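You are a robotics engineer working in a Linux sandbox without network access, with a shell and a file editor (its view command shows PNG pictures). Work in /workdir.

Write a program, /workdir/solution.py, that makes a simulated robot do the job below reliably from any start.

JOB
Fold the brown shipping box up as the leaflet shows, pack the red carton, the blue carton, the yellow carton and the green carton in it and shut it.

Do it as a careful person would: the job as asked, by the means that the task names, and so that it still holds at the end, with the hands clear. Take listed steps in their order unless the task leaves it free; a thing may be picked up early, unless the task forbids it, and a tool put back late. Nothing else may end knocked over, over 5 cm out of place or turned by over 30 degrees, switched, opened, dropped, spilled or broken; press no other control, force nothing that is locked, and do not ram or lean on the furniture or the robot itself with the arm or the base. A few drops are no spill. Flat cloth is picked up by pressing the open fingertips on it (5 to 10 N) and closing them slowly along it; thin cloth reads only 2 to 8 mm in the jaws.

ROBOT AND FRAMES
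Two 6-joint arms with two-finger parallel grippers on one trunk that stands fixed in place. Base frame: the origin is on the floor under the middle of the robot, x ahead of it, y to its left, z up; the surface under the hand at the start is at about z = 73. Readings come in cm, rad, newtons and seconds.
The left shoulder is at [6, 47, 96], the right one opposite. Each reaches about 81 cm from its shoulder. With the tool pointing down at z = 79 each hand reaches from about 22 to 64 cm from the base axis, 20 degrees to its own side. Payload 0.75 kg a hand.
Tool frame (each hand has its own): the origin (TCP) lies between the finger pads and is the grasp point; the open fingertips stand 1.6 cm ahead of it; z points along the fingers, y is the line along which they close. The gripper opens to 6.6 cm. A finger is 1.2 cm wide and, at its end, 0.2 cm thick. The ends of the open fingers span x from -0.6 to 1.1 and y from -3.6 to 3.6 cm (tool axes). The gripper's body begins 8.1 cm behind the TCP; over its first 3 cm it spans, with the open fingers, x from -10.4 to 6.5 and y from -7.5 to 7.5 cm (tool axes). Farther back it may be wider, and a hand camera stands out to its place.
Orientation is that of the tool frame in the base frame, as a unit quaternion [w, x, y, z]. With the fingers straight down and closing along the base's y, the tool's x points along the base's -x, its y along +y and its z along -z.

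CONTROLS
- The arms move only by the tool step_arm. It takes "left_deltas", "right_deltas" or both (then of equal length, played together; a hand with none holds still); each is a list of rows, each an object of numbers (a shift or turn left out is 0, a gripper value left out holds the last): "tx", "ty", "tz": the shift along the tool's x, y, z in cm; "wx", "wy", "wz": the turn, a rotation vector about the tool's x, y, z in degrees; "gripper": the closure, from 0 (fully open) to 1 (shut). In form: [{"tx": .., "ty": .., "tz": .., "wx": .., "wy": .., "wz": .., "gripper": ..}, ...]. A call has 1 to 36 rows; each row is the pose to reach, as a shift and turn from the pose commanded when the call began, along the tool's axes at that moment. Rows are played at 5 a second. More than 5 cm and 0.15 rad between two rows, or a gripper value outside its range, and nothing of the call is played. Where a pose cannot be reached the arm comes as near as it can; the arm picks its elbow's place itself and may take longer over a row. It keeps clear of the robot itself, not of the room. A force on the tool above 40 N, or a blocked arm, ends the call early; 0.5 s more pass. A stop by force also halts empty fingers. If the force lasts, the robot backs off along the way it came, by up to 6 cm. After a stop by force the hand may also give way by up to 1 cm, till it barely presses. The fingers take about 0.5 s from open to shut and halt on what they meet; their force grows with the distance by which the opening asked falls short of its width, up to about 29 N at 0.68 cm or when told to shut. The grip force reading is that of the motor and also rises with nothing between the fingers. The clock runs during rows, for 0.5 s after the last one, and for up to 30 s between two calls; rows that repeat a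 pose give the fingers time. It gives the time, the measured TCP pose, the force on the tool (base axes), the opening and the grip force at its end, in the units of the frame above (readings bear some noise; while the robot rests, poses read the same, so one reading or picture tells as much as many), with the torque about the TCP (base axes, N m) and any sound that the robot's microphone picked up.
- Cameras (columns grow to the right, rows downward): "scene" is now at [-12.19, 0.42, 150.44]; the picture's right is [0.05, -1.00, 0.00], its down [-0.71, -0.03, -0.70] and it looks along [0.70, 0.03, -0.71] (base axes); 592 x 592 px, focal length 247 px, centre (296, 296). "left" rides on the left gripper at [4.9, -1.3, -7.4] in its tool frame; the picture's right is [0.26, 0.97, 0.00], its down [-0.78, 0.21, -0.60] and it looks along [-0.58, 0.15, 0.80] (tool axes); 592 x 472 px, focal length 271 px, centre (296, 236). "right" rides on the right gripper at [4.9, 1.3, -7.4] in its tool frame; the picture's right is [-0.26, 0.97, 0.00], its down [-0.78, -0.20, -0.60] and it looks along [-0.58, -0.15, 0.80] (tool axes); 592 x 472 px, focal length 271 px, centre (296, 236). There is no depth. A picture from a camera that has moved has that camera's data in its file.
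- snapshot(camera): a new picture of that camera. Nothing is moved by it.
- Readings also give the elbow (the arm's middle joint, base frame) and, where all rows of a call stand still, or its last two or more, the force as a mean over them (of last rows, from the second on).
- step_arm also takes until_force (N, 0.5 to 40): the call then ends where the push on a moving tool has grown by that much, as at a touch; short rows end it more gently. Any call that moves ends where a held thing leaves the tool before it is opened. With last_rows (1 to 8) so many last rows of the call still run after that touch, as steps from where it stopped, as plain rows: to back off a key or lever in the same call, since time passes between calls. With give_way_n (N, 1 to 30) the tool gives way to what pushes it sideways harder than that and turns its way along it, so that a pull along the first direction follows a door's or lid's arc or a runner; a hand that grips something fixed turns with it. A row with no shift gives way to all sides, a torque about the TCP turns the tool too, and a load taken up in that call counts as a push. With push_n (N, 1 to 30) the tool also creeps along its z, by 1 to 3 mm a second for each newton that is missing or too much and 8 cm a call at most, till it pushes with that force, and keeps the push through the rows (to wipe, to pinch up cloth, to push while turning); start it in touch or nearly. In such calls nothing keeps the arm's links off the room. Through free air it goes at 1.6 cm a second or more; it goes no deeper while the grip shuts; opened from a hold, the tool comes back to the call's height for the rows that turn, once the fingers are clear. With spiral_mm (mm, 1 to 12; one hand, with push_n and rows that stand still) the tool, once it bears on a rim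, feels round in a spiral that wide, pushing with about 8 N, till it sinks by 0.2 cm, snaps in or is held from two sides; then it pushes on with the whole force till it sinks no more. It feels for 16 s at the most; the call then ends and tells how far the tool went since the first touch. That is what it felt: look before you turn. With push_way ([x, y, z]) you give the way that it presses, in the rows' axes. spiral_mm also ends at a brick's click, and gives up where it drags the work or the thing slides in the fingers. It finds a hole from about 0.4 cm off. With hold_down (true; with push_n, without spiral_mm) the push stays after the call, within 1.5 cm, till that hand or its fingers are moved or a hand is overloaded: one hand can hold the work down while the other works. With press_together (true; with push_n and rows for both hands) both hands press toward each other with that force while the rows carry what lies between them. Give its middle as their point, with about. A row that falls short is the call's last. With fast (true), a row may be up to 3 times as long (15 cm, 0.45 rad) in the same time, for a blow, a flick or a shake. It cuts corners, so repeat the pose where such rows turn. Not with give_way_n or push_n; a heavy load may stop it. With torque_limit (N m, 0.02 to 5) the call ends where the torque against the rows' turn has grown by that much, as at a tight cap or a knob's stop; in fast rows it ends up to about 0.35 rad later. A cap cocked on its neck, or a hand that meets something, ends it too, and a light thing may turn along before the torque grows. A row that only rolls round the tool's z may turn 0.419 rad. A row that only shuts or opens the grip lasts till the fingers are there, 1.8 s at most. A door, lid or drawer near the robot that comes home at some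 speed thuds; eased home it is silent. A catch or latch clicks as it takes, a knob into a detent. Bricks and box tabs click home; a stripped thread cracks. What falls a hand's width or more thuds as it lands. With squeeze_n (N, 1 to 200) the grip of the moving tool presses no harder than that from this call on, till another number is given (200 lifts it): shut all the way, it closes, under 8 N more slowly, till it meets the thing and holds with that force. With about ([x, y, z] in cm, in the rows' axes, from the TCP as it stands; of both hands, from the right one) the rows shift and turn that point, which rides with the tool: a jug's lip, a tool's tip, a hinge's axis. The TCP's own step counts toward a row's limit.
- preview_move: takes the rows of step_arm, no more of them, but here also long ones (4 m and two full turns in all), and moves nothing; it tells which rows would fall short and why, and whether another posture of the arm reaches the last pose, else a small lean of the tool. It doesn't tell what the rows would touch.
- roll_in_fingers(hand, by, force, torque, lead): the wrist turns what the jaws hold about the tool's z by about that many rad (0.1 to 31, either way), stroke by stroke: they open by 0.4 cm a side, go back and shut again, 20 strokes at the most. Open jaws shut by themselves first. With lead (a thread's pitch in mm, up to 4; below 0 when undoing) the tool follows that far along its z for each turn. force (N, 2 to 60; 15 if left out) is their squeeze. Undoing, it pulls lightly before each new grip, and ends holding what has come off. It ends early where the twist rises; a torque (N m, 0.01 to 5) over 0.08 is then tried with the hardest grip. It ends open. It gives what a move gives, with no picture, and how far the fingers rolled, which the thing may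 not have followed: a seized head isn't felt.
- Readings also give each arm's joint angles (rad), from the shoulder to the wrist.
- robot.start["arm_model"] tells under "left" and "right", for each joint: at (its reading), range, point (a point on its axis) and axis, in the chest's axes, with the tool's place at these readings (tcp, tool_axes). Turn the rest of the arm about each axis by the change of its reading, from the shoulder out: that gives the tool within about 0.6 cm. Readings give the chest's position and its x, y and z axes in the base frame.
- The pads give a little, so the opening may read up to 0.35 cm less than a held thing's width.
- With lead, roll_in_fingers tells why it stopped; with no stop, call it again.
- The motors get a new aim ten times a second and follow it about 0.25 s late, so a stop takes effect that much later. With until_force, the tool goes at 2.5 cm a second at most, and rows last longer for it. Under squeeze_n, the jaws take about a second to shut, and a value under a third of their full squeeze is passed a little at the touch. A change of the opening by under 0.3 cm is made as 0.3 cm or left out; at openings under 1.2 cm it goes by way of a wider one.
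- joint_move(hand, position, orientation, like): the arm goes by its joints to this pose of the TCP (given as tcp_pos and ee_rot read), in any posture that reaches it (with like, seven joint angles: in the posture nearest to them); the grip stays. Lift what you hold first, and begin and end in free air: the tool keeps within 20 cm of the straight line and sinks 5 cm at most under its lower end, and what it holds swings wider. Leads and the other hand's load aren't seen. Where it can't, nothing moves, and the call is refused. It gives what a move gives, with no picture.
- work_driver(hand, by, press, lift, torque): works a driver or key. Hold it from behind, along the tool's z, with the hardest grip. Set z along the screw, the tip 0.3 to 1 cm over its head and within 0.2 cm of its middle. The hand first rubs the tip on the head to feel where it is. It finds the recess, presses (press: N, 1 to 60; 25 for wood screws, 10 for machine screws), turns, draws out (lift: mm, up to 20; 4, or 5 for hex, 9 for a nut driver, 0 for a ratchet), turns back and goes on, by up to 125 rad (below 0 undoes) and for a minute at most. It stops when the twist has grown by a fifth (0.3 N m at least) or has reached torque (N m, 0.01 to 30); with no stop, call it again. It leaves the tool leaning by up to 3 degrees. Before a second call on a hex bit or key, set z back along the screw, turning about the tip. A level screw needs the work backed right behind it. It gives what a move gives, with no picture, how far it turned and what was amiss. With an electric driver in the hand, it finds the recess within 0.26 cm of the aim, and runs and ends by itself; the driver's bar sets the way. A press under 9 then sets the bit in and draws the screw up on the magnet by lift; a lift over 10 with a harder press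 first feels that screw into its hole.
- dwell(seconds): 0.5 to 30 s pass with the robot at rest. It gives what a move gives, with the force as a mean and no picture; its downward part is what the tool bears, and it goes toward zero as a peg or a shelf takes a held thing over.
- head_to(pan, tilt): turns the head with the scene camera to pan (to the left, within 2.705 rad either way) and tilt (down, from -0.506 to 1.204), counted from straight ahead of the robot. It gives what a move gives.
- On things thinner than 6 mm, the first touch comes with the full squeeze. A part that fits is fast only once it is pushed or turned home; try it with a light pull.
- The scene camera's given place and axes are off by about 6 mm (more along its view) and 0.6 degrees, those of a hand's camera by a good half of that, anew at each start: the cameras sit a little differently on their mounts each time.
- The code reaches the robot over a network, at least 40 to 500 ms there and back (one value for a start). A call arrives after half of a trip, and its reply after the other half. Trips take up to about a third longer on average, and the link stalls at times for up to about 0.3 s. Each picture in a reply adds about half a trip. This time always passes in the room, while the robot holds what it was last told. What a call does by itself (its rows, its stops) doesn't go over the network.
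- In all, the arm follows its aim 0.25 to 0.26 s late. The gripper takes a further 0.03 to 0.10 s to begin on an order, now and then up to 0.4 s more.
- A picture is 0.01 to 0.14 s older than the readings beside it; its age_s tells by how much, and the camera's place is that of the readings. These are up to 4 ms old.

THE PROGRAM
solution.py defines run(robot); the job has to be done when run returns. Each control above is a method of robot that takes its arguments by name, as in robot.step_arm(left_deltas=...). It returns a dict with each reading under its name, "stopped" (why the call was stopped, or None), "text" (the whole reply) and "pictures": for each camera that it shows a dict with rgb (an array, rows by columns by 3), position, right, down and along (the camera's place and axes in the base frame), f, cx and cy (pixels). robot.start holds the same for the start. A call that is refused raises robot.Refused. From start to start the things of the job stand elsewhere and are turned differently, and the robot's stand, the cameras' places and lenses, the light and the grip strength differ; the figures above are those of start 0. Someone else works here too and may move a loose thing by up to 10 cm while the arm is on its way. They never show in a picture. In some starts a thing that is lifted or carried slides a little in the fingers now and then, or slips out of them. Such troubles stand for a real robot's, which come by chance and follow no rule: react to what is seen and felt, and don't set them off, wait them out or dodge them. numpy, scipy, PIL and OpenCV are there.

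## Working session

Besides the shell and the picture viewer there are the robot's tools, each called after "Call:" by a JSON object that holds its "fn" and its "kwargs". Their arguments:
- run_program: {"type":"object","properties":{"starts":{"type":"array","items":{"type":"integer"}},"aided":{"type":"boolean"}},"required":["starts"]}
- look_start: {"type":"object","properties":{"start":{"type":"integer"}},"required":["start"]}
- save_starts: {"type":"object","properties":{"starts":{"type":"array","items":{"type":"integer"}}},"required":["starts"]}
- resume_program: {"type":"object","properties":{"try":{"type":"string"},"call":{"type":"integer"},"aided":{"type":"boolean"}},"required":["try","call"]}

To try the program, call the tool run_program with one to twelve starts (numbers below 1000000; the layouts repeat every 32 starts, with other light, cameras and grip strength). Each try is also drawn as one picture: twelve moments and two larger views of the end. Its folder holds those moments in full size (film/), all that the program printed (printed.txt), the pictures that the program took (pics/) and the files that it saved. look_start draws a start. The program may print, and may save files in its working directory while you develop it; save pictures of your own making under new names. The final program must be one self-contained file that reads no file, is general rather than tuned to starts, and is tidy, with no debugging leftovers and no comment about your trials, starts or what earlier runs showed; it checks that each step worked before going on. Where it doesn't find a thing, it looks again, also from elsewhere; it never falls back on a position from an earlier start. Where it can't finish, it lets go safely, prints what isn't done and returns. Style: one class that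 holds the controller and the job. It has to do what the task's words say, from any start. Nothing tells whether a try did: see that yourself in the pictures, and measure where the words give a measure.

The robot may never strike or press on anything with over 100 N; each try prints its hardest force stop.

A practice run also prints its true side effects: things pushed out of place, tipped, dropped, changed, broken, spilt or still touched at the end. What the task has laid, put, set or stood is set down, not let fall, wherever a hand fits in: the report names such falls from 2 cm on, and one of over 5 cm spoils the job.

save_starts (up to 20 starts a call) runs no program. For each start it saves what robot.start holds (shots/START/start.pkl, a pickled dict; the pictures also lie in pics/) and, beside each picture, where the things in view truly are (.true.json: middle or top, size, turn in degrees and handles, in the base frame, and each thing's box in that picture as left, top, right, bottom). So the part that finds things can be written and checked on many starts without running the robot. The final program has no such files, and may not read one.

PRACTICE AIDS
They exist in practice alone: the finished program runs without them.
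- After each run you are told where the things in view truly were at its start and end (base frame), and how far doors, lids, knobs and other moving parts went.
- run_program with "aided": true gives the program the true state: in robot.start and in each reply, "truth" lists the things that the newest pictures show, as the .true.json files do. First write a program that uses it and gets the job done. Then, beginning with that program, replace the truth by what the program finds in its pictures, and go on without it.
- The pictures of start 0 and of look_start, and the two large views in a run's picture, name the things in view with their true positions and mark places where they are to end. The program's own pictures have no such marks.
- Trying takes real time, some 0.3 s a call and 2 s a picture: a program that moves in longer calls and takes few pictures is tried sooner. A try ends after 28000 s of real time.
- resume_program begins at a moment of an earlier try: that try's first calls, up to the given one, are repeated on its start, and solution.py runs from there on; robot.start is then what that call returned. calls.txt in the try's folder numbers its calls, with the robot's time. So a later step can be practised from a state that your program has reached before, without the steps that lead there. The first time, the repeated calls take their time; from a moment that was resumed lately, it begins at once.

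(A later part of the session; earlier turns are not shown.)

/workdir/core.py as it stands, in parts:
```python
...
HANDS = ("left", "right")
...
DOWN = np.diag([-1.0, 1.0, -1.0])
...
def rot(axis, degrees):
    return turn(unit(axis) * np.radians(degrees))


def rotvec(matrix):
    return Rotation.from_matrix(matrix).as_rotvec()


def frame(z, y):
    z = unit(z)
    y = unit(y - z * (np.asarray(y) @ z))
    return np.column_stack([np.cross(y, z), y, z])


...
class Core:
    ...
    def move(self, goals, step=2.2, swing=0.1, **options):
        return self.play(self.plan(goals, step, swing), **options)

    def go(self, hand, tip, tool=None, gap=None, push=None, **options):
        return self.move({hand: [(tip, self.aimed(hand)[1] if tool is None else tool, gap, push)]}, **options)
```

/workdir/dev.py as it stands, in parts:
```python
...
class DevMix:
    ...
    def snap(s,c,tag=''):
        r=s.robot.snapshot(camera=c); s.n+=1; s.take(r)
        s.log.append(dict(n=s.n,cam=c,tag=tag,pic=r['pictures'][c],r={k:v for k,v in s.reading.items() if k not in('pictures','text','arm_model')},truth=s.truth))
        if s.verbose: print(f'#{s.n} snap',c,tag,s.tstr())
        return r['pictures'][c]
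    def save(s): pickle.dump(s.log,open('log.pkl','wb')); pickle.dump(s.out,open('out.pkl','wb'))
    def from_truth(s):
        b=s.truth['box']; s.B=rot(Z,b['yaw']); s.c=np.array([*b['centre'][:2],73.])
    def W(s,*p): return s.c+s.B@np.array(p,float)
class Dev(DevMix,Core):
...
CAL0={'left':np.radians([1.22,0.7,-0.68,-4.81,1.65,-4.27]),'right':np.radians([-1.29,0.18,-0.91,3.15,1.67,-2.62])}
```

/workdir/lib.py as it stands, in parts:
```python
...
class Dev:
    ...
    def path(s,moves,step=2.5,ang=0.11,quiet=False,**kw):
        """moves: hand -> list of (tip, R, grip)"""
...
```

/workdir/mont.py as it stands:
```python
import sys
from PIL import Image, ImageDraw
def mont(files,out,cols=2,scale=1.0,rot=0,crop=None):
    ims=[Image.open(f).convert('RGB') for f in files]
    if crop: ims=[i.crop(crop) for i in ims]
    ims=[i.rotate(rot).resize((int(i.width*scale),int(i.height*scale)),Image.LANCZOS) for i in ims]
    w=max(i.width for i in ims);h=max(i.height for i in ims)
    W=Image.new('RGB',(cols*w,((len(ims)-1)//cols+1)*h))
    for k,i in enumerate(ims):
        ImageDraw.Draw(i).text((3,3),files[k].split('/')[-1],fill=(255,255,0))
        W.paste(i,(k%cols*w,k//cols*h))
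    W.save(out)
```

Call:
{"fn": "run_program", "kwargs": {"starts": [0], "aided": true}}

```text
start 0: the program crashed; ended at 12 s after 6 calls; force stops 0; side effects: spares parcel is still touched; spares parcel right side is still touched; picture: runs/013_start0/film.png
truly, at the start (base frame, cm): brown shipping box middle [43.1, 3.1, 73.1], turned 161.0 degrees; red carton middle [51.0, 33.5, 74.2], turned -124.0 degrees; brown shipping box inside top [43.1, 3.0, 73.3], turned 161.0 degrees; blue carton middle [40.9, 43.4, 74.2], turned 110.0 degrees; yellow carton middle [37.6, -35.3, 73.9], turned 110.0 degrees; green carton middle [61.9, -40.6, 74.1], turned -74.0 degrees; brown shipping box lid middle [36.3, -16.4, 73.1], turned to 0.0 degrees (shut 90.0, open 0.0); brown shipping box back wall middle [39.6, -6.9, 73.1], turned to -0.0 degrees (shut 90.0, open 0.0); brown shipping box left lid wing middle [46.6, -20.3, 73.1], turned to 0.0 degrees (shut 90.0, open 0.0); brown shipping box right front ear middle [35.3, 17.2, 73.1], turned to -0.0 degrees (shut 90.0, open 0.0); brown shipping box lid flap middle [33.1, -25.4, 73.1], turned to 0.0 degrees (shut 90.0, open 0.0); brown shipping box left back ear middle [51.0, -10.8, 73.1], turned to 0.0 degrees (shut 90.0, open 0.0); brown shipping box right lid wing middle [25.8, -13.0, 73.1], turned to 0.0 degrees (shut 90.0, open 0.0); brown shipping box wall top middle [47.5, 15.7, 73.1], turned to -0.0 degrees (shut 90.0, open 0.0); brown shipping box front wall middle [46.6, 13.1, 73.1], turned to -0.0 degrees (shut 90.0, open 0.0); brown shipping box inner wall middle [48.4, 18.2, 73.1], turned to -0.0 degrees (shut 90.0, open 0.0)
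truly, at the end (base frame, cm): brown shipping box middle [43.7, 2.6, 73.1], turned 161.0 degrees; brown shipping box inside top [43.7, 2.5, 73.3], turned 161.0 degrees; blue carton middle [40.9, 43.4, 74.2], turned 110.0 degrees; yellow carton middle [37.6, -35.3, 73.9], turned 110.0 degrees; green carton middle [61.9, -40.6, 74.1], turned -74.0 degrees; brown shipping box right side middle [32.9, 6.4, 74.7], turned to 40.7 degrees (shut 90.0, open 0.0); brown shipping box right back ear middle [29.4, -3.5, 74.7], turned to 0.3 degrees (shut 90.0, open 0.0); brown shipping box right front ear middle [36.4, 16.6, 74.7], turned to 0.1 degrees (shut 90.0, open 0.0); brown shipping box back wall middle [40.2, -7.4, 73.1], turned to 0.1 degrees (shut 90.0, open 0.0); brown shipping box front wall middle [47.2, 12.6, 73.2], turned to 0.7 degrees (shut 90.0, open 0.0); brown shipping box wall top middle [48.1, 15.2, 73.2], turned to -0.0 degrees (shut 90.0, open 0.0); brown shipping box inner wall middle [49.0, 17.8, 73.3], turned to -0.0 degrees (shut 90.0, open 0.0); brown shipping box right lid wing middle [26.4, -13.5, 73.2], turned to 0.0 degrees (shut 90.0, open 0.0); brown shipping box left side middle [55.1, -1.3, 73.2], turned to 0.2 degrees (shut 90.0, open 0.0); brown shipping box lid middle [36.9, -16.8, 73.2], turned to -0.1 degrees (shut 90.0, open 0.0); brown shipping box left back ear middle [51.6, -11.3, 73.2], turned to 0.0 degrees (shut 90.0, open 0.0)
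truly, parts that move: brown shipping box lid turns from 90 (shut) to 0 (open) degrees: 0 at the start, -0.1 to 0 on the way, -0.1 at the end; brown shipping box back wall turns from 90 (shut) to 0 (open) degrees: -0 at the start, -0 to 0.1 on the way, 0.1 at the end; brown shipping box left lid wing turns from 90 (shut) to 0 (open) degrees: 0 at the start, 0 to 0 on the way, 0 at the end; brown shipping box right front ear turns from 90 (shut) to 0 (open) degrees: -0 at the start, -0 to 0.1 on the way, 0.1 at the end; brown shipping box lid flap turns from 90 (shut) to 0 (open) degrees: 0 at the start, 0 to 0 on the way, 0 at the end; brown shipping box left back ear turns from 90 (shut) to 0 (open) degrees: 0 at the start, 0 to 0 on the way, 0 at the end; brown shipping box right lid wing turns from 90 (shut) to 0 (open) degrees: 0 at the start, 0 to 0 on the way, 0 at the end; brown shipping box wall top turns from 90 (shut) to 0 (open) degrees: -0 at the start, -0 to -0 on the way, -0 at the end
#4 L[11.64 -0.11  0.21] e[ 0.02 -0.11 -0.09] F[ 6. -2. 17.] w5.6/14 | [43.3, 3.0, 73.1] 161.0 t0 sR=3 fw=1
#5 L[10.97  0.1   1.66] e[-0.12  0.11 -0.13] F[12. -7. 22.] w4.9/2 | [43.7, 2.6, 73.1] 161.0 t0 sR=40
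#6 snap left  [43.7, 2.6, 73.1] 161.0 t0 sR=41
Traceback (most recent call last):
  File "solution.py", line 25, in run
    attempt(20,.4,(6.1,5.6,5.4,5.2),.11)
    ~~~~~~~^^^^^^^^^^^^^^^^^^^^^^^^^^^^^
  File "solution.py", line 20, in attempt
    d.move({h:[pose(35,6.6,P,out=.8)]},step=.3)
    ~~~~~~^^^^^^^^^^^^^^^^^^^^^^^^^^^^^^^^^^^^^
  File "/workdir/core.py", line 177, in move
    return self.play(self.plan(goals, step, swing), **options)
                     ~~~~~~~~~^^^^^^^^^^^^^^^^^^^^
  File "/workdir/core.py", line 138, in plan
    raise Failure(f"the {h} hand cannot reach {np.round(p0 + u * (p1 - p0), 1)} {q[h]}")
core.Failure: the left hand cannot reach [33.1  6.6 75.1] [0.85 1.19 0.64 0.3  1.82 2.09]
```

```bash
cd /workdir
cat > solution.py <<'E'
import sys; sys.path.insert(0,'/workdir')
from dev import *
def run(robot):
    d=Dev(robot); d.offset=CAL0; d.from_truth(); W=d.W
    try:
        def drag(c1,yaw1):
            c0=d.c; y0=d.truth['box']['yaw']; pts={'left':[0,-10,.3],'right':[0,19,.3]}
            def at(u,up,P):
                B=rot(Z,y0+u*(yaw1-y0)); c=c0+u*(np.r_[c1,73]-c0)
                return {h:[(c+B@pts[h]+up*Z,frame(-Z,B@X*(1 if h=='left' else -1)),5,-P*Z)] for h in HANDS}
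            d.move(at(0,3,0)); d.move(at(0,0,0),step=.6); d.move(at(0,0,10))
            d.move(at(1,0,10),step=.8,swing=.04); d.move(at(1,0,0)); d.move(at(1,8,0))
            d.snap('scene'); d.from_truth()
        drag([36,4],180)
        d.go('right',[35,-30,90],DOWN)
        h='left'
        def pose(ph,gap,P,up=0,sq=0,out=0):
            a=np.radians(ph); u=d.B@U; y=u*np.cos(a)+Z*np.sin(a); z=u*np.sin(a)-Z*np.cos(a)
            zo=.3+gap*np.sin(a); th=np.arcsin(max(0,zo-.1)/L)
            return (W(*H)+u*(L*np.cos(th)+out)+Z*(zo+up)-y*gap/2,frame(z,y*sg),gap-sq,-P*Z)
        def inner(ph,gap,P,up=0,x=-.3):
            a=np.radians(ph); u=d.B@U; y=u*np.cos(a)+Z*np.sin(a); z=u*np.sin(a)-Z*np.cos(a)
            return (W(*H)+u*x+Z*(.3+up)+y*gap/2,frame(z,y*sg),gap,-P*Z)
        def attempt(P,sq,gs,swing,top,out=.4):
            d.verbose=False; d.from_truth()
            d.move({h:[pose(-2,6.6,0,7,out=out)]})
            d.move({h:[pose(-2,6.6,0,.4,out=out)]},step=1)
            d.move({h:[pose(-2,6.6,0,0,out=out),pose(-2,6.6,8,out=out),pose(-2,6.4,8)]},step=.2)
            d.verbose=True
            d.move({h:[pose(-1,gs[0],P,sq=sq/2),pose(0,gs[1],P,sq=sq),pose(3,gs[2],P,sq=sq),pose(9,gs[3],P,sq=sq),pose(25,gs[3],P,sq=sq),inner(top,4.6,12)]},swing=swing)
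            d.snap('left')
            d.move({h:[inner(top,6.6,10)]},step=.3)
            d.move({h:[inner(0,6.6,10)]})
            d.snap('left')
        U=X; H=(9.65,-3,0); L=4.78; sg=1
        attempt(20,.4,(6.1,5.6,5.4,5.2),.11,50)
        for g,ph in ((4.2,0),(3.4,5),(2.5,10),(1.5,10),(.4,10)):
            d.move({h:[inner(ph,g,12)]},step=.2)
        d.snap('left')
        d.move({h:[inner(10,4,8)]},step=.3); d.snap('left')
        for top in (20,30):
            d.move({h:[inner(10,.3,12),inner(top,0,12)]},step=.3);d.snap('left')
            d.move({h:[inner(top,4,8)]},step=.3); d.snap('left')
        d.move({h:[inner(0,3,3,x=-1.5),inner(0,3,0,8,x=-1.5)]},step=1)
        d.snap('scene')
        U=-X; H=(-9.65,-3,0); L=4.78; sg=-1
        attempt(20,.4,(6.1,5.6,5.4,5.2),.11,60)
        d.snap('scene')
    finally: d.save()
E
```

```text
(no output)
```

Call:
{"fn": "run_program", "kwargs": {"starts": [0], "aided": true}}

```text
start 0: the program crashed; ended at 25 s after 11 calls; force stops 0; side effects: spares parcel is still touched; picture: runs/014_start0/film.png
truly, at the start (base frame, cm): brown shipping box middle [43.1, 3.1, 73.1], turned 161.0 degrees; red carton middle [51.0, 33.5, 74.2], turned -124.0 degrees; brown shipping box inside top [43.1, 3.0, 73.3], turned 161.0 degrees; blue carton middle [40.9, 43.4, 74.2], turned 110.0 degrees; yellow carton middle [37.6, -35.3, 73.9], turned 110.0 degrees; green carton middle [61.9, -40.6, 74.1], turned -74.0 degrees; brown shipping box lid middle [36.3, -16.4, 73.1], turned to 0.0 degrees (shut 90.0, open 0.0); brown shipping box back wall middle [39.6, -6.9, 73.1], turned to -0.0 degrees (shut 90.0, open 0.0); brown shipping box left lid wing middle [46.6, -20.3, 73.1], turned to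 0.0 degrees (shut 90.0, open 0.0); brown shipping box right front ear middle [35.3, 17.2, 73.1], turned to -0.0 degrees (shut 90.0, open 0.0); brown shipping box lid flap middle [33.1, -25.4, 73.1], turned to 0.0 degrees (shut 90.0, open 0.0); brown shipping box left back ear middle [51.0, -10.8, 73.1], turned to 0.0 degrees (shut 90.0, open 0.0); brown shipping box right lid wing middle [25.8, -13.0, 73.1], turned to 0.0 degrees (shut 90.0, open 0.0); brown shipping box wall top middle [47.5, 15.7, 73.1], turned to -0.0 degrees (shut 90.0, open 0.0); brown shipping box front wall middle [46.6, 13.1, 73.1], turned to -0.0 degrees (shut 90.0, open 0.0); brown shipping box inner wall middle [48.4, 18.2, 73.1], turned to -0.0 degrees (shut 90.0, open 0.0)
truly, at the end (base frame, cm): brown shipping box middle [40.8, 3.8, 73.1], turned 166.0 degrees; red carton middle [51.0, 33.5, 74.2], turned -124.0 degrees; brown shipping box inside top [40.8, 3.6, 73.3], turned 166.0 degrees; blue carton middle [40.9, 43.4, 74.2], turned 110.0 degrees; yellow carton middle [37.6, -35.3, 73.9], turned 110.0 degrees; green carton middle [61.9, -40.6, 74.1], turned -74.0 degrees; brown shipping box right side middle [29.1, 6.6, 73.2], turned to 0.1 degrees (shut 90.0, open 0.0); brown shipping box right front ear middle [31.6, 17.0, 73.2], turned to 0.0 degrees (shut 90.0, open 0.0); brown shipping box right back ear middle [26.6, -3.6, 73.2], turned to 0.0 degrees (shut 90.0, open 0.0); brown shipping box front wall middle [43.3, 14.1, 73.2], turned to 0.0 degrees (shut 90.0, open 0.0); brown shipping box wall top middle [43.9, 16.7, 73.2], turned to 0.0 degrees (shut 90.0, open 0.0); brown shipping box back wall middle [38.3, -6.5, 73.1], turned to 0.0 degrees (shut 90.0, open 0.0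); brown shipping box inner wall middle [44.5, 19.3, 73.2], turned to 0.0 degrees (shut 90.0, open 0.0); brown shipping box lid flap middle [33.7, -25.6, 73.2], turned to 0.0 degrees (shut 90.0, open 0.0); brown shipping box lid middle [36.0, -16.3, 73.2], turned to -0.0 degrees (shut 90.0, open 0.0); brown shipping box left side middle [52.5, 0.9, 73.2], turned to 0.0 degrees (shut 90.0, open 0.0)
truly, parts that move: brown shipping box lid turns from 90 (shut) to 0 (open) degrees: 0 at the start, 0 to 0 on the way, -0 at the end; brown shipping box back wall turns from 90 (shut) to 0 (open) degrees: -0 at the start, -0 to -0 on the way, 0 at the end; brown shipping box left lid wing turns from 90 (shut) to 0 (open) degrees: 0 at the start, 0 to 0.1 on the way, 0.1 at the end; brown shipping box right front ear turns from 90 (shut) to 0 (open) degrees: -0 at the start, -0 to -0 on the way, 0 at the end; brown shipping box lid flap turns from 90 (shut) to 0 (open) degrees: 0 at the start, 0 to 0 on the way, 0 at the end; brown shipping box left back ear turns from 90 (shut) to 0 (open) degrees: 0 at the start, 0 to 0 on the way, 0 at the end; brown shipping box right lid wing turns from 90 (shut) to 0 (open) degrees: 0 at the start, 0 to 0.1 on the way, 0.1 at the end; brown shipping box wall top turns from 90 (shut) to 0 (open) degrees: -0 at the start, -0 to -0 on the way, 0 at the end
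#1 L[-0.04 -9.9   3.41] e[-0.04  0.1   0.11] F[ 7. -3.  2.] w5.1/0 R[ 0.08 19.13  3.34] e[0.08 0.13 0.04] F[-0.  1.  2.] w5.1/0 | [43.1, 3.1, 73.1] 161.0 t0 
#2 L[ 0.2  -9.96  0.23] e[ 0.2   0.04 -0.07] F[ 6. -1.  1.] w5.1/0 R[ 0.06 19.12  0.49] e[0.06 0.12 0.19] F[-0.  1.  2.] w5.1/0 | [43.1, 3.1, 73.1] 161.0 t0 
#3 L[-0.02 -9.94  0.17] e[-0.02  0.06 -0.13] F[-1. -0. 10.] w5.1/0 R[ 0.04 19.09  0.32] e[0.04 0.08 0.02] F[-1. -3. 10.] w5.1/0 | [43.1, 3.1, 73.1] 161.0 t0 
#4 L[10.24 -8.34  0.24] e[-0.02 -0.34 -0.06] F[-7.  0.  4.] w5.0/0 R[ 0.62 19.67  0.33] e[-0.21  0.25  0.03] F[-3. -4.  3.] w5.1/0 | [40.6, 3.9, 73.2] 167.0 t0 
#5 L[10.41 -8.11  0.29] e[ 0.15 -0.12 -0.01] F[-2.  0. -3.] w5.1/0 R[ 0.67 19.62  0.37] e[-0.15  0.19  0.07] F[-1.  0. -2.] w5.1/0 | [40.6, 3.9, 73.2] 167.0 t0 
#6 L[10.11 -7.86  8.52] e[-0.15  0.13  0.22] F[-1. -0. -2.] w5.1/0 R[ 0.73 19.31  8.37] e[-0.09 -0.11  0.07] F[-0.  1. -2.] w5.1/0 | [40.6, 3.9, 73.2] 167.0 t0 
#7 snap scene  [40.6, 3.9, 73.2] 167.0 t0 
#8 R[-2.28 34.26 17.28] e[-0.11 -0.03  0.28] F[-4. -5. -1.] w5.1/0 | [40.6, 3.9, 73.2] 167.0 t0 
Traceback (most recent call last):
  File "solution.py", line 36, in run
    attempt(20,.4,(6.1,5.6,5.4,5.2),.11,50)
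    ~~~~~~~^^^^^^^^^^^^^^^^^^^^^^^^^^^^^^^^
  File "solution.py", line 30, in attempt
    d.move({h:[pose(-1,gs[0],P,sq=sq/2),pose(0,gs[1],P,sq=sq),pose(3,gs[2],P,sq=sq),pose(9,gs[3],P,sq=sq),pose(25,gs[3],P,sq=sq),inner(top,4.6,12)]},swing=swing)
    ~~~~~~^^^^^^^^^^^^^^^^^^^^^^^^^^^^^^^^^^^^^^^^^^^^^^^^^^^^^^^^^^^^^^^^^^^^^^^^^^^^^^^^^^^^^^^^^^^^^^^^^^^^^^^^^^^^^^^^^^^^^^^^^^^^^^^^^^^^^^^^^^^^^^^^^^^^^^^
  File "/workdir/core.py", line 177, in move
    return self.play(self.plan(goals, step, swing), **options)
                     ~~~~~~~~~^^^^^^^^^^^^^^^^^^^^
  File "/workdir/core.py", line 138, in plan
    raise Failure(f"the {h} hand cannot reach {np.round(p0 + u * (p1 - p0), 1)} {q[h]}")
core.Failure: the left hand cannot reach [30.7  9.3 75.1] [0.79 1.19 0.71 0.46 1.94 2.13]
```

```bash
cd /workdir; python - <<'E'
s=open('solution.py').read()
s=s.replace("d.move(at(0,0,10))","d.move(at(0,-.1,20))").replace("d.move(at(1,0,10),step=.8,swing=.04)","d.move(at(.5,-.1,20),step=.8,swing=.04); d.move(at(1,-.1,20),step=2,swing=.1)")
s=s.replace("        drag([36,4],180)\n","        drag([35,6],180)\n        if abs(d.truth['box']['yaw'])<175: drag([35,6],180)\n").replace("y0=d.truth['box']['yaw']","y0=d.truth['box']['yaw']%360").replace(".11,50)",".11,45)")
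open('solution.py','w').write(s)
E
```

```text
(no output)
```

Call:
{"fn": "run_program", "kwargs": {"starts": [0], "aided": true}}

```text
start 0: the program crashed; ended at 75 s after 43 calls; force stops 0; side effects: none; picture: runs/015_start0/film.png
truly, at the start (base frame, cm): brown shipping box middle [43.1, 3.1, 73.1], turned 161.0 degrees; red carton middle [51.0, 33.5, 74.2], turned -124.0 degrees; brown shipping box inside top [43.1, 3.0, 73.3], turned 161.0 degrees; blue carton middle [40.9, 43.4, 74.2], turned 110.0 degrees; yellow carton middle [37.6, -35.3, 73.9], turned 110.0 degrees; green carton middle [61.9, -40.6, 74.1], turned -74.0 degrees; brown shipping box lid middle [36.3, -16.4, 73.1], turned to 0.0 degrees (shut 90.0, open 0.0); brown shipping box back wall middle [39.6, -6.9, 73.1], turned to -0.0 degrees (shut 90.0, open 0.0); brown shipping box left lid wing middle [46.6, -20.3, 73.1], turned to 0.0 degrees (shut 90.0, open 0.0); brown shipping box right front ear middle [35.3, 17.2, 73.1], turned to -0.0 degrees (shut 90.0, open 0.0); brown shipping box lid flap middle [33.1, -25.4, 73.1], turned to 0.0 degrees (shut 90.0, open 0.0); brown shipping box left back ear middle [51.0, -10.8, 73.1], turned to 0.0 degrees (shut 90.0, open 0.0); brown shipping box right lid wing middle [25.8, -13.0, 73.1], turned to 0.0 degrees (shut 90.0, open 0.0); brown shipping box wall top middle [47.5, 15.7, 73.1], turned to -0.0 degrees (shut 90.0, open 0.0); brown shipping box front wall middle [46.6, 13.1, 73.1], turned to -0.0 degrees (shut 90.0, open 0.0); brown shipping box inner wall middle [48.4, 18.2, 73.1], turned to -0.0 degrees (shut 90.0, open 0.0)
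truly, at the end (base frame, cm): brown shipping box middle [39.7, 4.9, 73.1], turned 170.0 degrees; blue carton middle [40.9, 43.4, 74.2], turned 110.0 degrees; yellow carton middle [37.6, -35.3, 73.9], turned 110.0 degrees; green carton middle [61.9, -40.6, 74.1], turned -74.0 degrees; brown shipping box right side middle [27.9, 7.0, 73.7], turned to 13.8 degrees (shut 90.0, open 0.0); brown shipping box right front ear middle [29.8, 17.6, 73.8], turned to 0.9 degrees (shut 90.0, open 0.0); brown shipping box right back ear middle [26.1, -3.4, 73.7], turned to 0.4 degrees (shut 90.0, open 0.0); brown shipping box front wall middle [41.6, 15.3, 73.2], turned to 0.9 degrees (shut 90.0, open 0.0); brown shipping box wall top middle [42.0, 18.0, 73.2], turned to 0.1 degrees (shut 90.0, open 0.0); brown shipping box lid flap middle [34.5, -24.9, 73.2], turned to 0.2 degrees (shut 90.0, open 0.0); brown shipping box inner wall middle [42.5, 20.7, 73.3], turned to -0.0 degrees (shut 90.0, open 0.0); brown shipping box back wall middle [37.9, -5.5, 73.2], turned to 0.0 degrees (shut 90.0, open 0.0); brown shipping box lid middle [36.1, -15.4, 73.2], turned to -0.1 degrees (shut 90.0, open 0.0); brown shipping box left lid wing middle [47.0, -17.6, 73.2], turned to 0.2 degrees (shut 90.0, open 0.0); brown shipping box right lid wing middle [25.2, -13.8, 73.2], turned to 1.5 degrees (shut 90.0, open 0.0); brown shipping box left side middle [51.6, 2.8, 73.2], turned to 0.1 degrees (shut 90.0, open 0.0)
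truly, parts that move: brown shipping box lid turns from 90 (shut) to 0 (open) degrees: 0 at the start, -0.2 to 0.1 on the way, -0.1 at the end; brown shipping box back wall turns from 90 (shut) to 0 (open) degrees: -0 at the start, -0.1 to 1.9 on the way, 0 at the end; brown shipping box left lid wing turns from 90 (shut) to 0 (open) degrees: 0 at the start, 0 to 0.2 on the way, 0.2 at the end; brown shipping box right front ear turns from 90 (shut) to 0 (open) degrees: -0 at the start, -0 to 0.9 on the way, 0.9 at the end; brown shipping box lid flap turns from 90 (shut) to 0 (open) degrees: 0 at the start, 0 to 0.2 on the way, 0.2 at the end; brown shipping box left back ear turns from 90 (shut) to 0 (open) degrees: 0 at the start, 0 to 0 on the way, 0 at the end; brown shipping box right lid wing turns from 90 (shut) to 0 (open) degrees: 0 at the start, 0 to 1.6 on the way, 1.5 at the end; brown shipping box wall top turns from 90 (shut) to 0 (open) degrees: -0 at the start, -0 to 0.1 on the way, 0.1 at the end
.5 cm and 0.017 rad)"]
#26 L[12.4  -3.34  0.42] e[ 0.95 -0.34  0.12] F[-2.  5.  3.] w5.0/0 | [36.6, 6.2, 73.1] 174.0 t0 sR=22
#27 L[11.8  -3.33  0.65] e[ 0.75 -0.33  0.2 ] F[ 9. -6. 20.] w3.9/13 | [37.0, 6.1, 73.1] 174.0 t0 sR=28
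#28 L[11.25 -3.15  1.08] e[ 0.67 -0.15  0.56] F[10. -7. 23.] w3.4/25 | [37.6, 5.7, 73.1] 174.0 t0 sR=36
#29 L[10.88 -3.01  1.09] e[ 0.79 -0.01  0.66] F[11. -5. 20.] w3.4/25 | [38.0, 5.5, 73.1] 174.0 t0 sR=36
#30 L[10.39 -3.05  1.06] e[ 0.85 -0.05  0.72] F[12. -5. 24.] w3.4/25 | [38.4, 5.3, 73.1] 173.0 t0 sR=35
#31 snap left  [38.4, 5.3, 73.1] 173.0 t0 sR=35
#32 L[11.37 -3.48  0.83] e[ 0.05 -0.48  0.19] F[-5.  5.  3.] w4.0/0 | [38.0, 5.8, 73.2] 174.0 t0 sR=13
#33 snap left  [38.0, 5.8, 73.2] 174.0 t0 sR=13
#34 L[10.3  -3.45  0.28] e[ 0.95 -0.45 -0.02] F[10. -7. 18.] w0.0/22 | [38.0, 5.8, 74.5] 174.0 t8 sR=8 fw=1 bw=2
#35 snap left  [38.0, 5.8, 74.5] 174.0 t8 sR=8 fw=1 bw=2
#36 L[11.36 -3.29  1.01] e[ 0.13 -0.29  0.03] F[-6.  6.  2.] w4.0/0 | [38.8, 5.4, 74.3] 173.0 t7 sR=7 fw=1 bw=2 wR=2
#37 snap left  [38.8, 5.4, 74.3] 173.0 t7 sR=7 fw=1 bw=2 wR=2
#38 L[10.19 -3.46  0.3 ] e[ 0.84 -0.46 -0.  ] F[ 9. -8. 17.] w0.0/22 | [38.3, 5.7, 74.1] 174.0 t6 sR=6 fw=1 bw=1 wR=2
#39 snap left  [38.3, 5.7, 74.1] 174.0 t6 sR=6 fw=1 bw=1 wR=2
#40 L[11.27 -3.14  1.37] e[ 0.19 -0.14  0.07] F[-7.  6.  4.] w3.9/0 | [38.9, 5.4, 74.0] 174.0 t5 sR=5 fw=1 bw=1 wR=2
#41 snap left  [38.9, 5.4, 74.0] 174.0 t5 sR=5 fw=1 bw=1 wR=2
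#42 L[ 9.93 -3.54  8.3 ] e[ 0.28 -0.54 -0.  ] F[ 1. -0. -3.] w2.9/0 | [39.7, 4.9, 73.1] 170.0 t0 sR=14 wR=2
#43 snap scene  [39.7, 4.9, 73.1] 170.0 t0 sR=14 wR=2
Traceback (most recent call last):
  File "solution.py", line 48, in run
    attempt(20,.4,(6.1,5.6,5.4,5.2),.11,60)
    ~~~~~~~^^^^^^^^^^^^^^^^^^^^^^^^^^^^^^^^
  File "solution.py", line 27, in attempt
    d.move({h:[pose(-2,6.6,0,7,out=out)]})
    ~~~~~~^^^^^^^^^^^^^^^^^^^^^^^^^^^^^^^^
  File "/workdir/core.py", line 177, in move
    return self.play(self.plan(goals, step, swing), **options)
                     ~~~~~~~~~^^^^^^^^^^^^^^^^^^^^
  File "/workdir/core.py", line 138, in plan
    raise Failure(f"the {h} hand cannot reach {np.round(p0 + u * (p1 - p0), 1)} {q[h]}")
core.Failure: the left hand cannot reach [49.6  6.2 80.3] [0.75 1.19 0.3  0.02 1.64 2.15]
```

```bash
cd /workdir; head -30 runs/015_start0/printed.txt | cut -c1-330; python - <<'E'
from mont import mont
import glob
f=sorted(glob.glob('runs/015_start0/pics/0*_left.png'))[1:]
print(f)
mont(f[:6],'pics/a.png',3,.7)
E
```

```text
#1 L[ 0.02 -9.99  3.38] e[0.02 0.01 0.08] F[ 6. -3.  2.] w5.1/0 R[ 0.05 18.99  3.52] e[ 0.05 -0.01  0.22] F[-2. -2.  2.] w5.1/0 | [43.1, 3.1, 73.1] 161.0 t0 
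#2 L[ 0.01 -9.96  0.44] e[0.01 0.05 0.14] F[ 5. -1.  1.] w5.1/0 R[ 0.05 19.11  0.45] e[0.05 0.1  0.15] F[-0.  1.  2.] w5.1/0 | [43.1, 3.1, 73.1] 161.0 t0 
#3 L[-0.09 -9.93  0.17] e[-0.09  0.07 -0.03] F[-2.  0. 18.] w5.0/0 R[-0.01 19.11  0.27] e[-0.01  0.11  0.07] F[-0. -2. 21.] w5.1/0 | [43.1, 3.1, 73.1] 161.0 t0 
#4 L[  5.82 -10.38   0.22] e[-0.13 -0.47  0.02] F[-11.   1.   9.] w5.0/0 R[ 0.7  19.08  0.3 ] e[-0.46  0.4   0.1 ] F[-4. -3. 11.] w5.1/1 | [41.2, 4.0, 73.1] 165.0 t0 
#5 L[ 11.63 -10.13   0.21] e[-0.22 -0.57  0.01] F[-9. -2. 11.] w5.0/0 R[ 1.53 18.48  0.29] e[-0.89  0.62  0.09] F[-2. 11. 21.] w5.1/1 | [38.8, 5.4, 73.1] 170.0 t0 
#6 L[12.11 -9.63  0.32] e[ 0.25 -0.07  0.02] F[-1. -0. -3.] w5.1/0 R[ 2.27 17.8   0.5 ] e[-0.15 -0.06  0.2 ] F[ 3.  3. -2.] w5.1/0 | [38.4, 5.8, 73.2] 171.0 t0 
#7 L[11.87 -9.45  8.46] e[0.02 0.11 0.16] F[-0.  1. -3.] w5.1/0 R[ 2.4  17.79  8.26] e[-0.02 -0.07 -0.04] F[ 1.  1. -4.] w5.1/0 | [38.4, 5.8, 73.2] 171.0 t0 
#8 snap scene  [38.4, 5.8, 73.2] 171.0 t0 
#9 L[  0.12 -10.07   3.42] e[ 0.12 -0.07  0.12] F[ 4. -2.  1.] w5.1/0 R[-0.02 19.04  3.4 ] e[-0.02  0.04  0.1 ] F[-0.  0.  2.] w5.1/0 | [38.4, 5.8, 73.2] 171.0 t0 
#10 L[  0.09 -10.11   0.36] e[ 0.09 -0.1   0.06] F[ 5. -3.  2.] w5.1/0 R[-0.19 19.05  0.47] e[-0.19  0.04  0.17] F[ 0. -0.  2.] w5.1/0 | [38.4, 5.8, 73.2] 171.0 t0 
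#11 L[  0.02 -10.12   0.17] e[ 0.02 -0.12 -0.03] F[ 2. -2. 21.] w5.1/0 R[-0.16 19.09  0.32] e[-0.16  0.09  0.12] F[-1. -2. 20.] w5.1/0 | [38.4, 5.8, 73.1] 171.0 t0 
#12 L[  2.16 -10.22   0.21] e[-0.32 -0.42  0.01] F[-10.   2.   9.] w5.0/0 R[-0.04 19.23  0.3 ] e[-0.24  0.12  0.1 ] F[-2. -2. 11.] w5.1/0 | [37.7, 5.9, 73.2] 172.0 t0 
#13 L[  4.58 -10.07   0.28] e[-0.37 -0.52  0.08] F[-9. -0.  9.] w5.0/0 R[ 0.18 19.38  0.31] e[-0.24  0.28  0.11] F[-5. -4. 10.] w5.1/1 | [36.8, 5.9, 73.2] 174.0 t0 
#14 L[ 5.11 -9.66  0.32] e[ 0.15 -0.12  0.02] F[-3.  2. -4.] w5.1/0 R[ 0.48 19.36  0.36] e[0.07 0.26 0.06] F[-2. -1. -3.] w5.1/0 | [36.6, 5.9, 73.2] 174.0 t0 
#15 L[ 4.99 -9.51  8.47] e[0.04 0.04 0.17] F[ 1. -0. -2.] w5.1/0 R[ 0.4  19.06  8.37] e[-0.01 -0.04  0.07] F[ 1.  1. -2.] w5.1/0 | [36.6, 5.9, 73.2] 174.0 t0 
#16 snap scene  [36.6, 5.9, 73.2] 174.0 t0 
#17 R[-2.26 35.78 17.33] e[-0.1  -0.09  0.33] F[-4. -3. -1.] w5.1/0 | [36.6, 5.9, 73.2] 174.0 t0 
  !! 20  ["left hand out of reach, approached as far as the arm can: row 4 (row 4: the arm would meet the robot's body; short by 0.4 cm and 0.017 rad)"]
#21 L[11.   -3.1   2.05] e[ 0.02 -0.1   0.12] F[ 9. -8. 25.] w4.7/2 | [37.0, 5.8, 73.1] 174.0 t0 sR=51 fw=1
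#22 snap left  [37.0, 5.8, 73.1] 174.0 t0 sR=51 fw=1
#23 L[11.54 -3.08  2.6 ] e[-0.15 -0.08 -0.04] F[-4.  2. 12.] w6.4/0 | [37.1, 5.8, 73.1] 174.0 t0 sR=22 fw=1
  !! 24  ["left hand out of reach, approached as far as the arm can: row 8 (row 8: the arm would meet the robot's body; short by 0.3 cm and 0.07 rad)"]
#24 L[12.48 -3.02  0.49] e[-0.17 -0.02  0.19] F[-3.  7.  7.] w6.6/0 | [37.1, 5.8, 73.1] 174.0 t0 sR=22 fw=1
#25 snap left  [37.1, 5.8, 73.1] 174.0 t0 sR=22 fw=1
  !! 26  ["left hand out of reach, approached as far as the arm can: row 4 (row 4: the arm would meet the robot's body; short by 0.5 cm and 0.017 rad)"]
#26 L[12.4  -3.34  0.42] e[ 0.95 -0.34  0.12] F[-2.  5.  3.] w5.0/0 | [36.6, 6.2, 73.1] 174.0 t0 sR=22
#27 L[11.8  -3.33  0.65] e[ 0.75 -0.33  0.2 ] F[ 9. -6. 20.] w3.9/13 | [37.0, 6.1, 73.1] 174.0 t0 sR=28
#28 L[11.25 -3.15  1.08] e[ 0.67 -0.15  0.56] F[10. -7. 23.] w3.4/25 | [37.6, 5.7, 73.1] 174.0 t0 sR=36
#29 L[10.88 -3.01  1.09] e[ 0.79 -0.01  0.66] F[11. -5. 20.] w3.4/25 | [38.0, 5.5, 73.1] 174.0 t0 sR=36
#30 L[10.39 -3.05  1.06] e[ 0.85 -0.05  0.72] F[12. -5. 24.] w3.4/25 | [38.4, 5.3, 73.1] 173.0 t0 sR=35
['runs/015_start0/pics/028_left.png', 'runs/015_start0/pics/031_left.png', 'runs/015_start0/pics/039_left.png', 'runs/015_start0/pics/041_left.png', 'runs/015_start0/pics/044_left.png', 'runs/015_start0/pics/046_left.png', 'runs/015_start0/pics/049_left.png', 'runs/015_start0/pics/051_left.png']
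```

View /workdir/pics/a.png

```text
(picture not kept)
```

```bash
cd /workdir
cat > solution.py <<'E'
import sys; sys.path.insert(0,'/workdir')
from dev import *
def run(robot):
    d=Dev(robot); d.offset=CAL0; d.from_truth(); W=d.W
    try:
        # keep-out probe
        for h,ys in (('left',(0,10,25)),):
            p0,r0=d.sent[h]
            for y in ys:
              for nm,R in (('yx',frame(-Z,-X)),('yy',frame(-Z,Y)),('out30',frame([.5,0,-.87],-X)),('horiz',frame([1,0,-.2],Y))):
                for z in (75,90):
                    if nm=='horiz' and z==75: continue
                    rows=[]
                    xs=list(range(40,8,-2))
                    for x in xs:
                        v=np.r_[r0.T@(np.array([x,y,z])-p0),np.degrees(rotvec(r0.T@R))]
                        rows.append(dict(zip(("tx","ty","tz","wx","wy","wz"),map(float,v))))
                    t=robot.preview_move(left_deltas=rows)['text']
                    print(y,nm,z,t[:230].replace('\n',' '))
        h='left'
        def pose(ph,gap,P,up=0,sq=0,out=0):
            a=np.radians(ph); u=d.B@U; y=u*np.cos(a)+Z*np.sin(a); z=u*np.sin(a)-Z*np.cos(a)
            zo=.3+gap*np.sin(a); th=np.arcsin(max(0,zo-.1)/L)
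            return (W(*H)+u*(L*np.cos(th)+out)+Z*(zo+up)-y*gap/2,frame(z,y*sg),gap-sq,-P*Z)
        def inner(ph,gap,P,up=0,x=-.3):
            a=np.radians(ph); u=d.B@U; y=u*np.cos(a)+Z*np.sin(a); z=u*np.sin(a)-Z*np.cos(a)
            return (W(*H)+u*x+Z*(.3+up)+y*gap/2,frame(z,y*sg),gap,-P*Z)
        def attempt(P,sq,gs,swing,top,out=.4):
            d.verbose=False; d.from_truth()
            d.move({h:[pose(-2,6.6,0,7,out=out)]})
            d.move({h:[pose(-2,6.6,0,.4,out=out)]},step=1)
            d.move({h:[pose(-2,6.6,0,0,out=out),pose(-2,6.6,8,out=out),pose(-2,6.4,8)]},step=.2)
            d.verbose=True
            d.move({h:[pose(-1,gs[0],P,sq=sq/2),pose(0,gs[1],P,sq=sq),pose(3,gs[2],P,sq=sq),pose(9,gs[3],P,sq=sq),pose(25,gs[3],P,sq=sq),inner(top,4.6,12)]},swing=swing)
            d.move({h:[inner(top,6.6,10)]},step=.3)
            d.move({h:[inner(top,6.6,0,5)]})
        U=X; H=(9.65,-5,0); L=4.78; sg=1
        attempt(20,.4,(6.1,5.6,5.4,5.2),.11,38)
        d.snap('scene'); d.from_truth(); B=d.B
        def plough(th,r=4,beta=None):
            beta=np.clip(45-th,0,30) if beta is None else beta
            a=np.radians(th); b=np.radians(beta)
            p=W(9.65+r*np.cos(a)+.35*np.sin(a),-5,max(.15+r*np.sin(a)-.2*np.cos(a),.15))
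            return (p,frame(B@[-np.sin(b),0,-np.cos(b)],B@X),0)
        Rr=frame(B@[0,-.8,-1],-B@X)
        d.move({'right':[(W(0,6,5),Rr,4)],'left':[(W(16,-5,6),plough(0)[1],0)]})
        d.move({'right':[(W(0,6,.6),Rr,4),(W(0,6,.6),Rr,4,-18*Z)],'left':[(W(15.5,-5,.3),plough(0)[1],0)]},step=1)
        d.move({'left':[plough(0,4.3),plough(10,4)]},step=.4)
        last=10
        for top in (45,70,95,110,125,140):
            d.move({'left':[plough(a) for a in np.linspace(last,top,6)]},step=.5)
            last=max(10,top-65)
            d.move({'left':[plough(a) for a in np.linspace(top,last,8)]},step=1)
            d.snap('scene')
        robot.dwell(seconds=25); d.snap('scene')
        robot.dwell(seconds=25); d.snap('scene')
    finally: d.save()
E
```

```text
(no output)
```

Call:
{"fn": "run_program", "kwargs": {"starts": [0], "aided": true}}

```text
start 0: the program crashed; ended at 21 s after 28 calls; force stops 1, the hardest at 40 N; side effects: none; picture: runs/016_start0/film.png
truly, at the start (base frame, cm): brown shipping box middle [43.1, 3.1, 73.1], turned 161.0 degrees; red carton middle [51.0, 33.5, 74.2], turned -124.0 degrees; brown shipping box inside top [43.1, 3.0, 73.3], turned 161.0 degrees; blue carton middle [40.9, 43.4, 74.2], turned 110.0 degrees; yellow carton middle [37.6, -35.3, 73.9], turned 110.0 degrees; green carton middle [61.9, -40.6, 74.1], turned -74.0 degrees; brown shipping box lid middle [36.3, -16.4, 73.1], turned to 0.0 degrees (shut 90.0, open 0.0); brown shipping box back wall middle [39.6, -6.9, 73.1], turned to -0.0 degrees (shut 90.0, open 0.0); brown shipping box left lid wing middle [46.6, -20.3, 73.1], turned to 0.0 degrees (shut 90.0, open 0.0); brown shipping box right front ear middle [35.3, 17.2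, 73.1], turned to -0.0 degrees (shut 90.0, open 0.0); brown shipping box lid flap middle [33.1, -25.4, 73.1], turned to 0.0 degrees (shut 90.0, open 0.0); brown shipping box left back ear middle [51.0, -10.8, 73.1], turned to 0.0 degrees (shut 90.0, open 0.0); brown shipping box right lid wing middle [25.8, -13.0, 73.1], turned to 0.0 degrees (shut 90.0, open 0.0); brown shipping box wall top middle [47.5, 15.7, 73.1], turned to -0.0 degrees (shut 90.0, open 0.0); brown shipping box front wall middle [46.6, 13.1, 73.1], turned to -0.0 degrees (shut 90.0, open 0.0); brown shipping box inner wall middle [48.4, 18.2, 73.1], turned to -0.0 degrees (shut 90.0, open 0.0)
truly, at the end (base frame, cm): brown shipping box middle [43.5, 2.9, 73.2], turned 160.0 degrees; red carton middle [51.0, 33.5, 74.2], turned -124.0 degrees; brown shipping box inside top [43.5, 2.7, 73.3], turned 160.0 degrees; blue carton middle [40.9, 43.4, 74.2], turned 110.0 degrees; yellow carton middle [37.6, -35.3, 73.9], turned 110.0 degrees; green carton middle [61.9, -40.6, 74.1], turned -74.0 degrees; brown shipping box right side middle [32.2, 6.9, 73.2], turned to 1.0 degrees (shut 90.0, open 0.0); brown shipping box right front ear middle [35.8, 17.0, 73.2], turned to 0.5 degrees (shut 90.0, open 0.0); brown shipping box front wall middle [47.1, 12.8, 73.2], turned to 0.5 degrees (shut 90.0, open 0.0); brown shipping box wall top middle [48.0, 15.4, 73.2], turned to -0.0 degrees (shut 90.0, open 0.0); brown shipping box right back ear middle [28.6, -3.0, 73.2], turned to 0.2 degrees (shut 90.0, open 0.0); brown shipping box inner wall middle [48.9, 17.9, 73.2], turned to -0.0 degrees (shut 90.0, open 0.0); brown shipping box back wall middle [39.9, -7.1, 73.2], turned to -0.0 degrees (shut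 90.0, open 0.0); brown shipping box lid middle [36.5, -16.6, 73.1], turned to 0.0 degrees (shut 90.0, open 0.0); brown shipping box left side middle [54.9, -1.2, 73.1], turned to -0.0 degrees (shut 90.0, open 0.0); brown shipping box left front ear middle [58.5, 8.9, 73.2], turned to 0.3 degrees (shut 90.0, open 0.0)
truly, parts that move: brown shipping box lid turns from 90 (shut) to 0 (open) degrees: 0 at the start, 0 to 0 on the way, 0 at the end; brown shipping box back wall turns from 90 (shut) to 0 (open) degrees: -0 at the start, -0 to -0 on the way, -0 at the end; brown shipping box left lid wing turns from 90 (shut) to 0 (open) degrees: 0 at the start, 0 to 0 on the way, 0 at the end; brown shipping box right front ear turns from 90 (shut) to 0 (open) degrees: -0 at the start, -0 to 0.5 on the way, 0.5 at the end; brown shipping box lid flap turns from 90 (shut) to 0 (open) degrees: 0 at the start, 0 to 0 on the way, 0 at the end; brown shipping box left back ear turns from 90 (shut) to 0 (open) degrees: 0 at the start, 0 to 0 on the way, 0 at the end; brown shipping box right lid wing turns from 90 (shut) to 0 (open) degrees: 0 at the start, 0 to 0 on the way, 0 at the end; brown shipping box wall top turns from 90 (shut) to 0 (open) degrees: -0 at the start, -0 to -0 on the way, -0 at the end
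 posture reaches the last pose from here)
10 out30 90 left hand would fall short: row 5, 6, 7, 8, 9, 10, 11, 12, 13, 14, 15, 16 (row 5: joint 6 at its end (1 is at the shoulder); short by 0.7 cm and 0.0 rad; another posture of the arm reaches the last pose)
10 horiz 90 every row is in reach
25 yx 75 left hand would fall short: row 9, 10, 11, 12, 13, 14, 15, 16 (row 9: the arm would meet the robot's body; short by 1.0 cm and 0.0 rad; no clear posture reaches the last pose from here)
25 yx 90 every row is in reach
25 yy 75 left hand would fall short: row 10, 11, 12, 13, 14, 15, 16 (row 10: the arm would meet the robot's body; short by 1.7 cm and 0.0 rad; no clear posture reaches the last pose from here)
25 yy 90 every row is in reach
25 out30 75 left hand would fall short: row 1, 2, 3, 4, 5, 6, 7, 8, 9, 10, 11, 12, 13, 14, 15, 16 (row 1: joint 6 at its end (1 is at the shoulder); short by 2.9 cm and 0.192 rad; no clear posture reaches the last pose from here)
25 out30 90 left hand would fall short: row 7, 8, 9, 10, 11, 12, 13, 14, 15, 16 (row 7: joint 6 at its end (1 is at the shoulder); short by 1.8 cm and 0.0 rad; another posture of the arm reaches the last pose)
25 horiz 90 every row is in reach
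  !! 4 stopped in row 6 (left hand): the force on the tool passed its limit at 40 N (the readings []
#4 L[11.63 -5.11  0.22] e[ 0.46 -0.11 -1.49] F[-1.  1.  7.] w5.1/9 | [43.5, 2.8, 73.2] 160.0 t0 sR=3
#5 L[11.48 -5.04  2.28] e[-0.47 -0.04 -0.05] F[ 3. -3. 10.] w6.5/0 | [43.7, 2.7, 73.1] 160.0 t0 sR=1
#6 L[11.89 -5.16  7.17] e[-0.07 -0.16 -0.17] F[-5.  2. -2.] w6.6/0 | [43.5, 2.9, 73.2] 160.0 t0 sR=1
#7 snap scene  [43.5, 2.9, 73.2] 160.0 t0 sR=1
Traceback (most recent call last):
  File "solution.py", line 46, in run
    d.move({'right':[(W(0,6,5),Rr,4)],'left':[(W(16,-5,6),plough(0)[1],0)]})
    ~~~~~~^^^^^^^^^^^^^^^^^^^^^^^^^^^^^^^^^^^^^^^^^^^^^^^^^^^^^^^^^^^^^^^^^^
  File "/workdir/core.py", line 177, in move
    return self.play(self.plan(goals, step, swing), **options)
                     ~~~~~~~~~^^^^^^^^^^^^^^^^^^^^
  File "/workdir/core.py", line 138, in plan
    raise Failure(f"the {h} hand cannot reach {np.round(p0 + u * (p1 - p0), 1)} {q[h]}")
core.Failure: the left hand cannot reach [30.3 13.  79.1] [ 1.11  0.35  2.13 -0.82  0.44  2.94]
```

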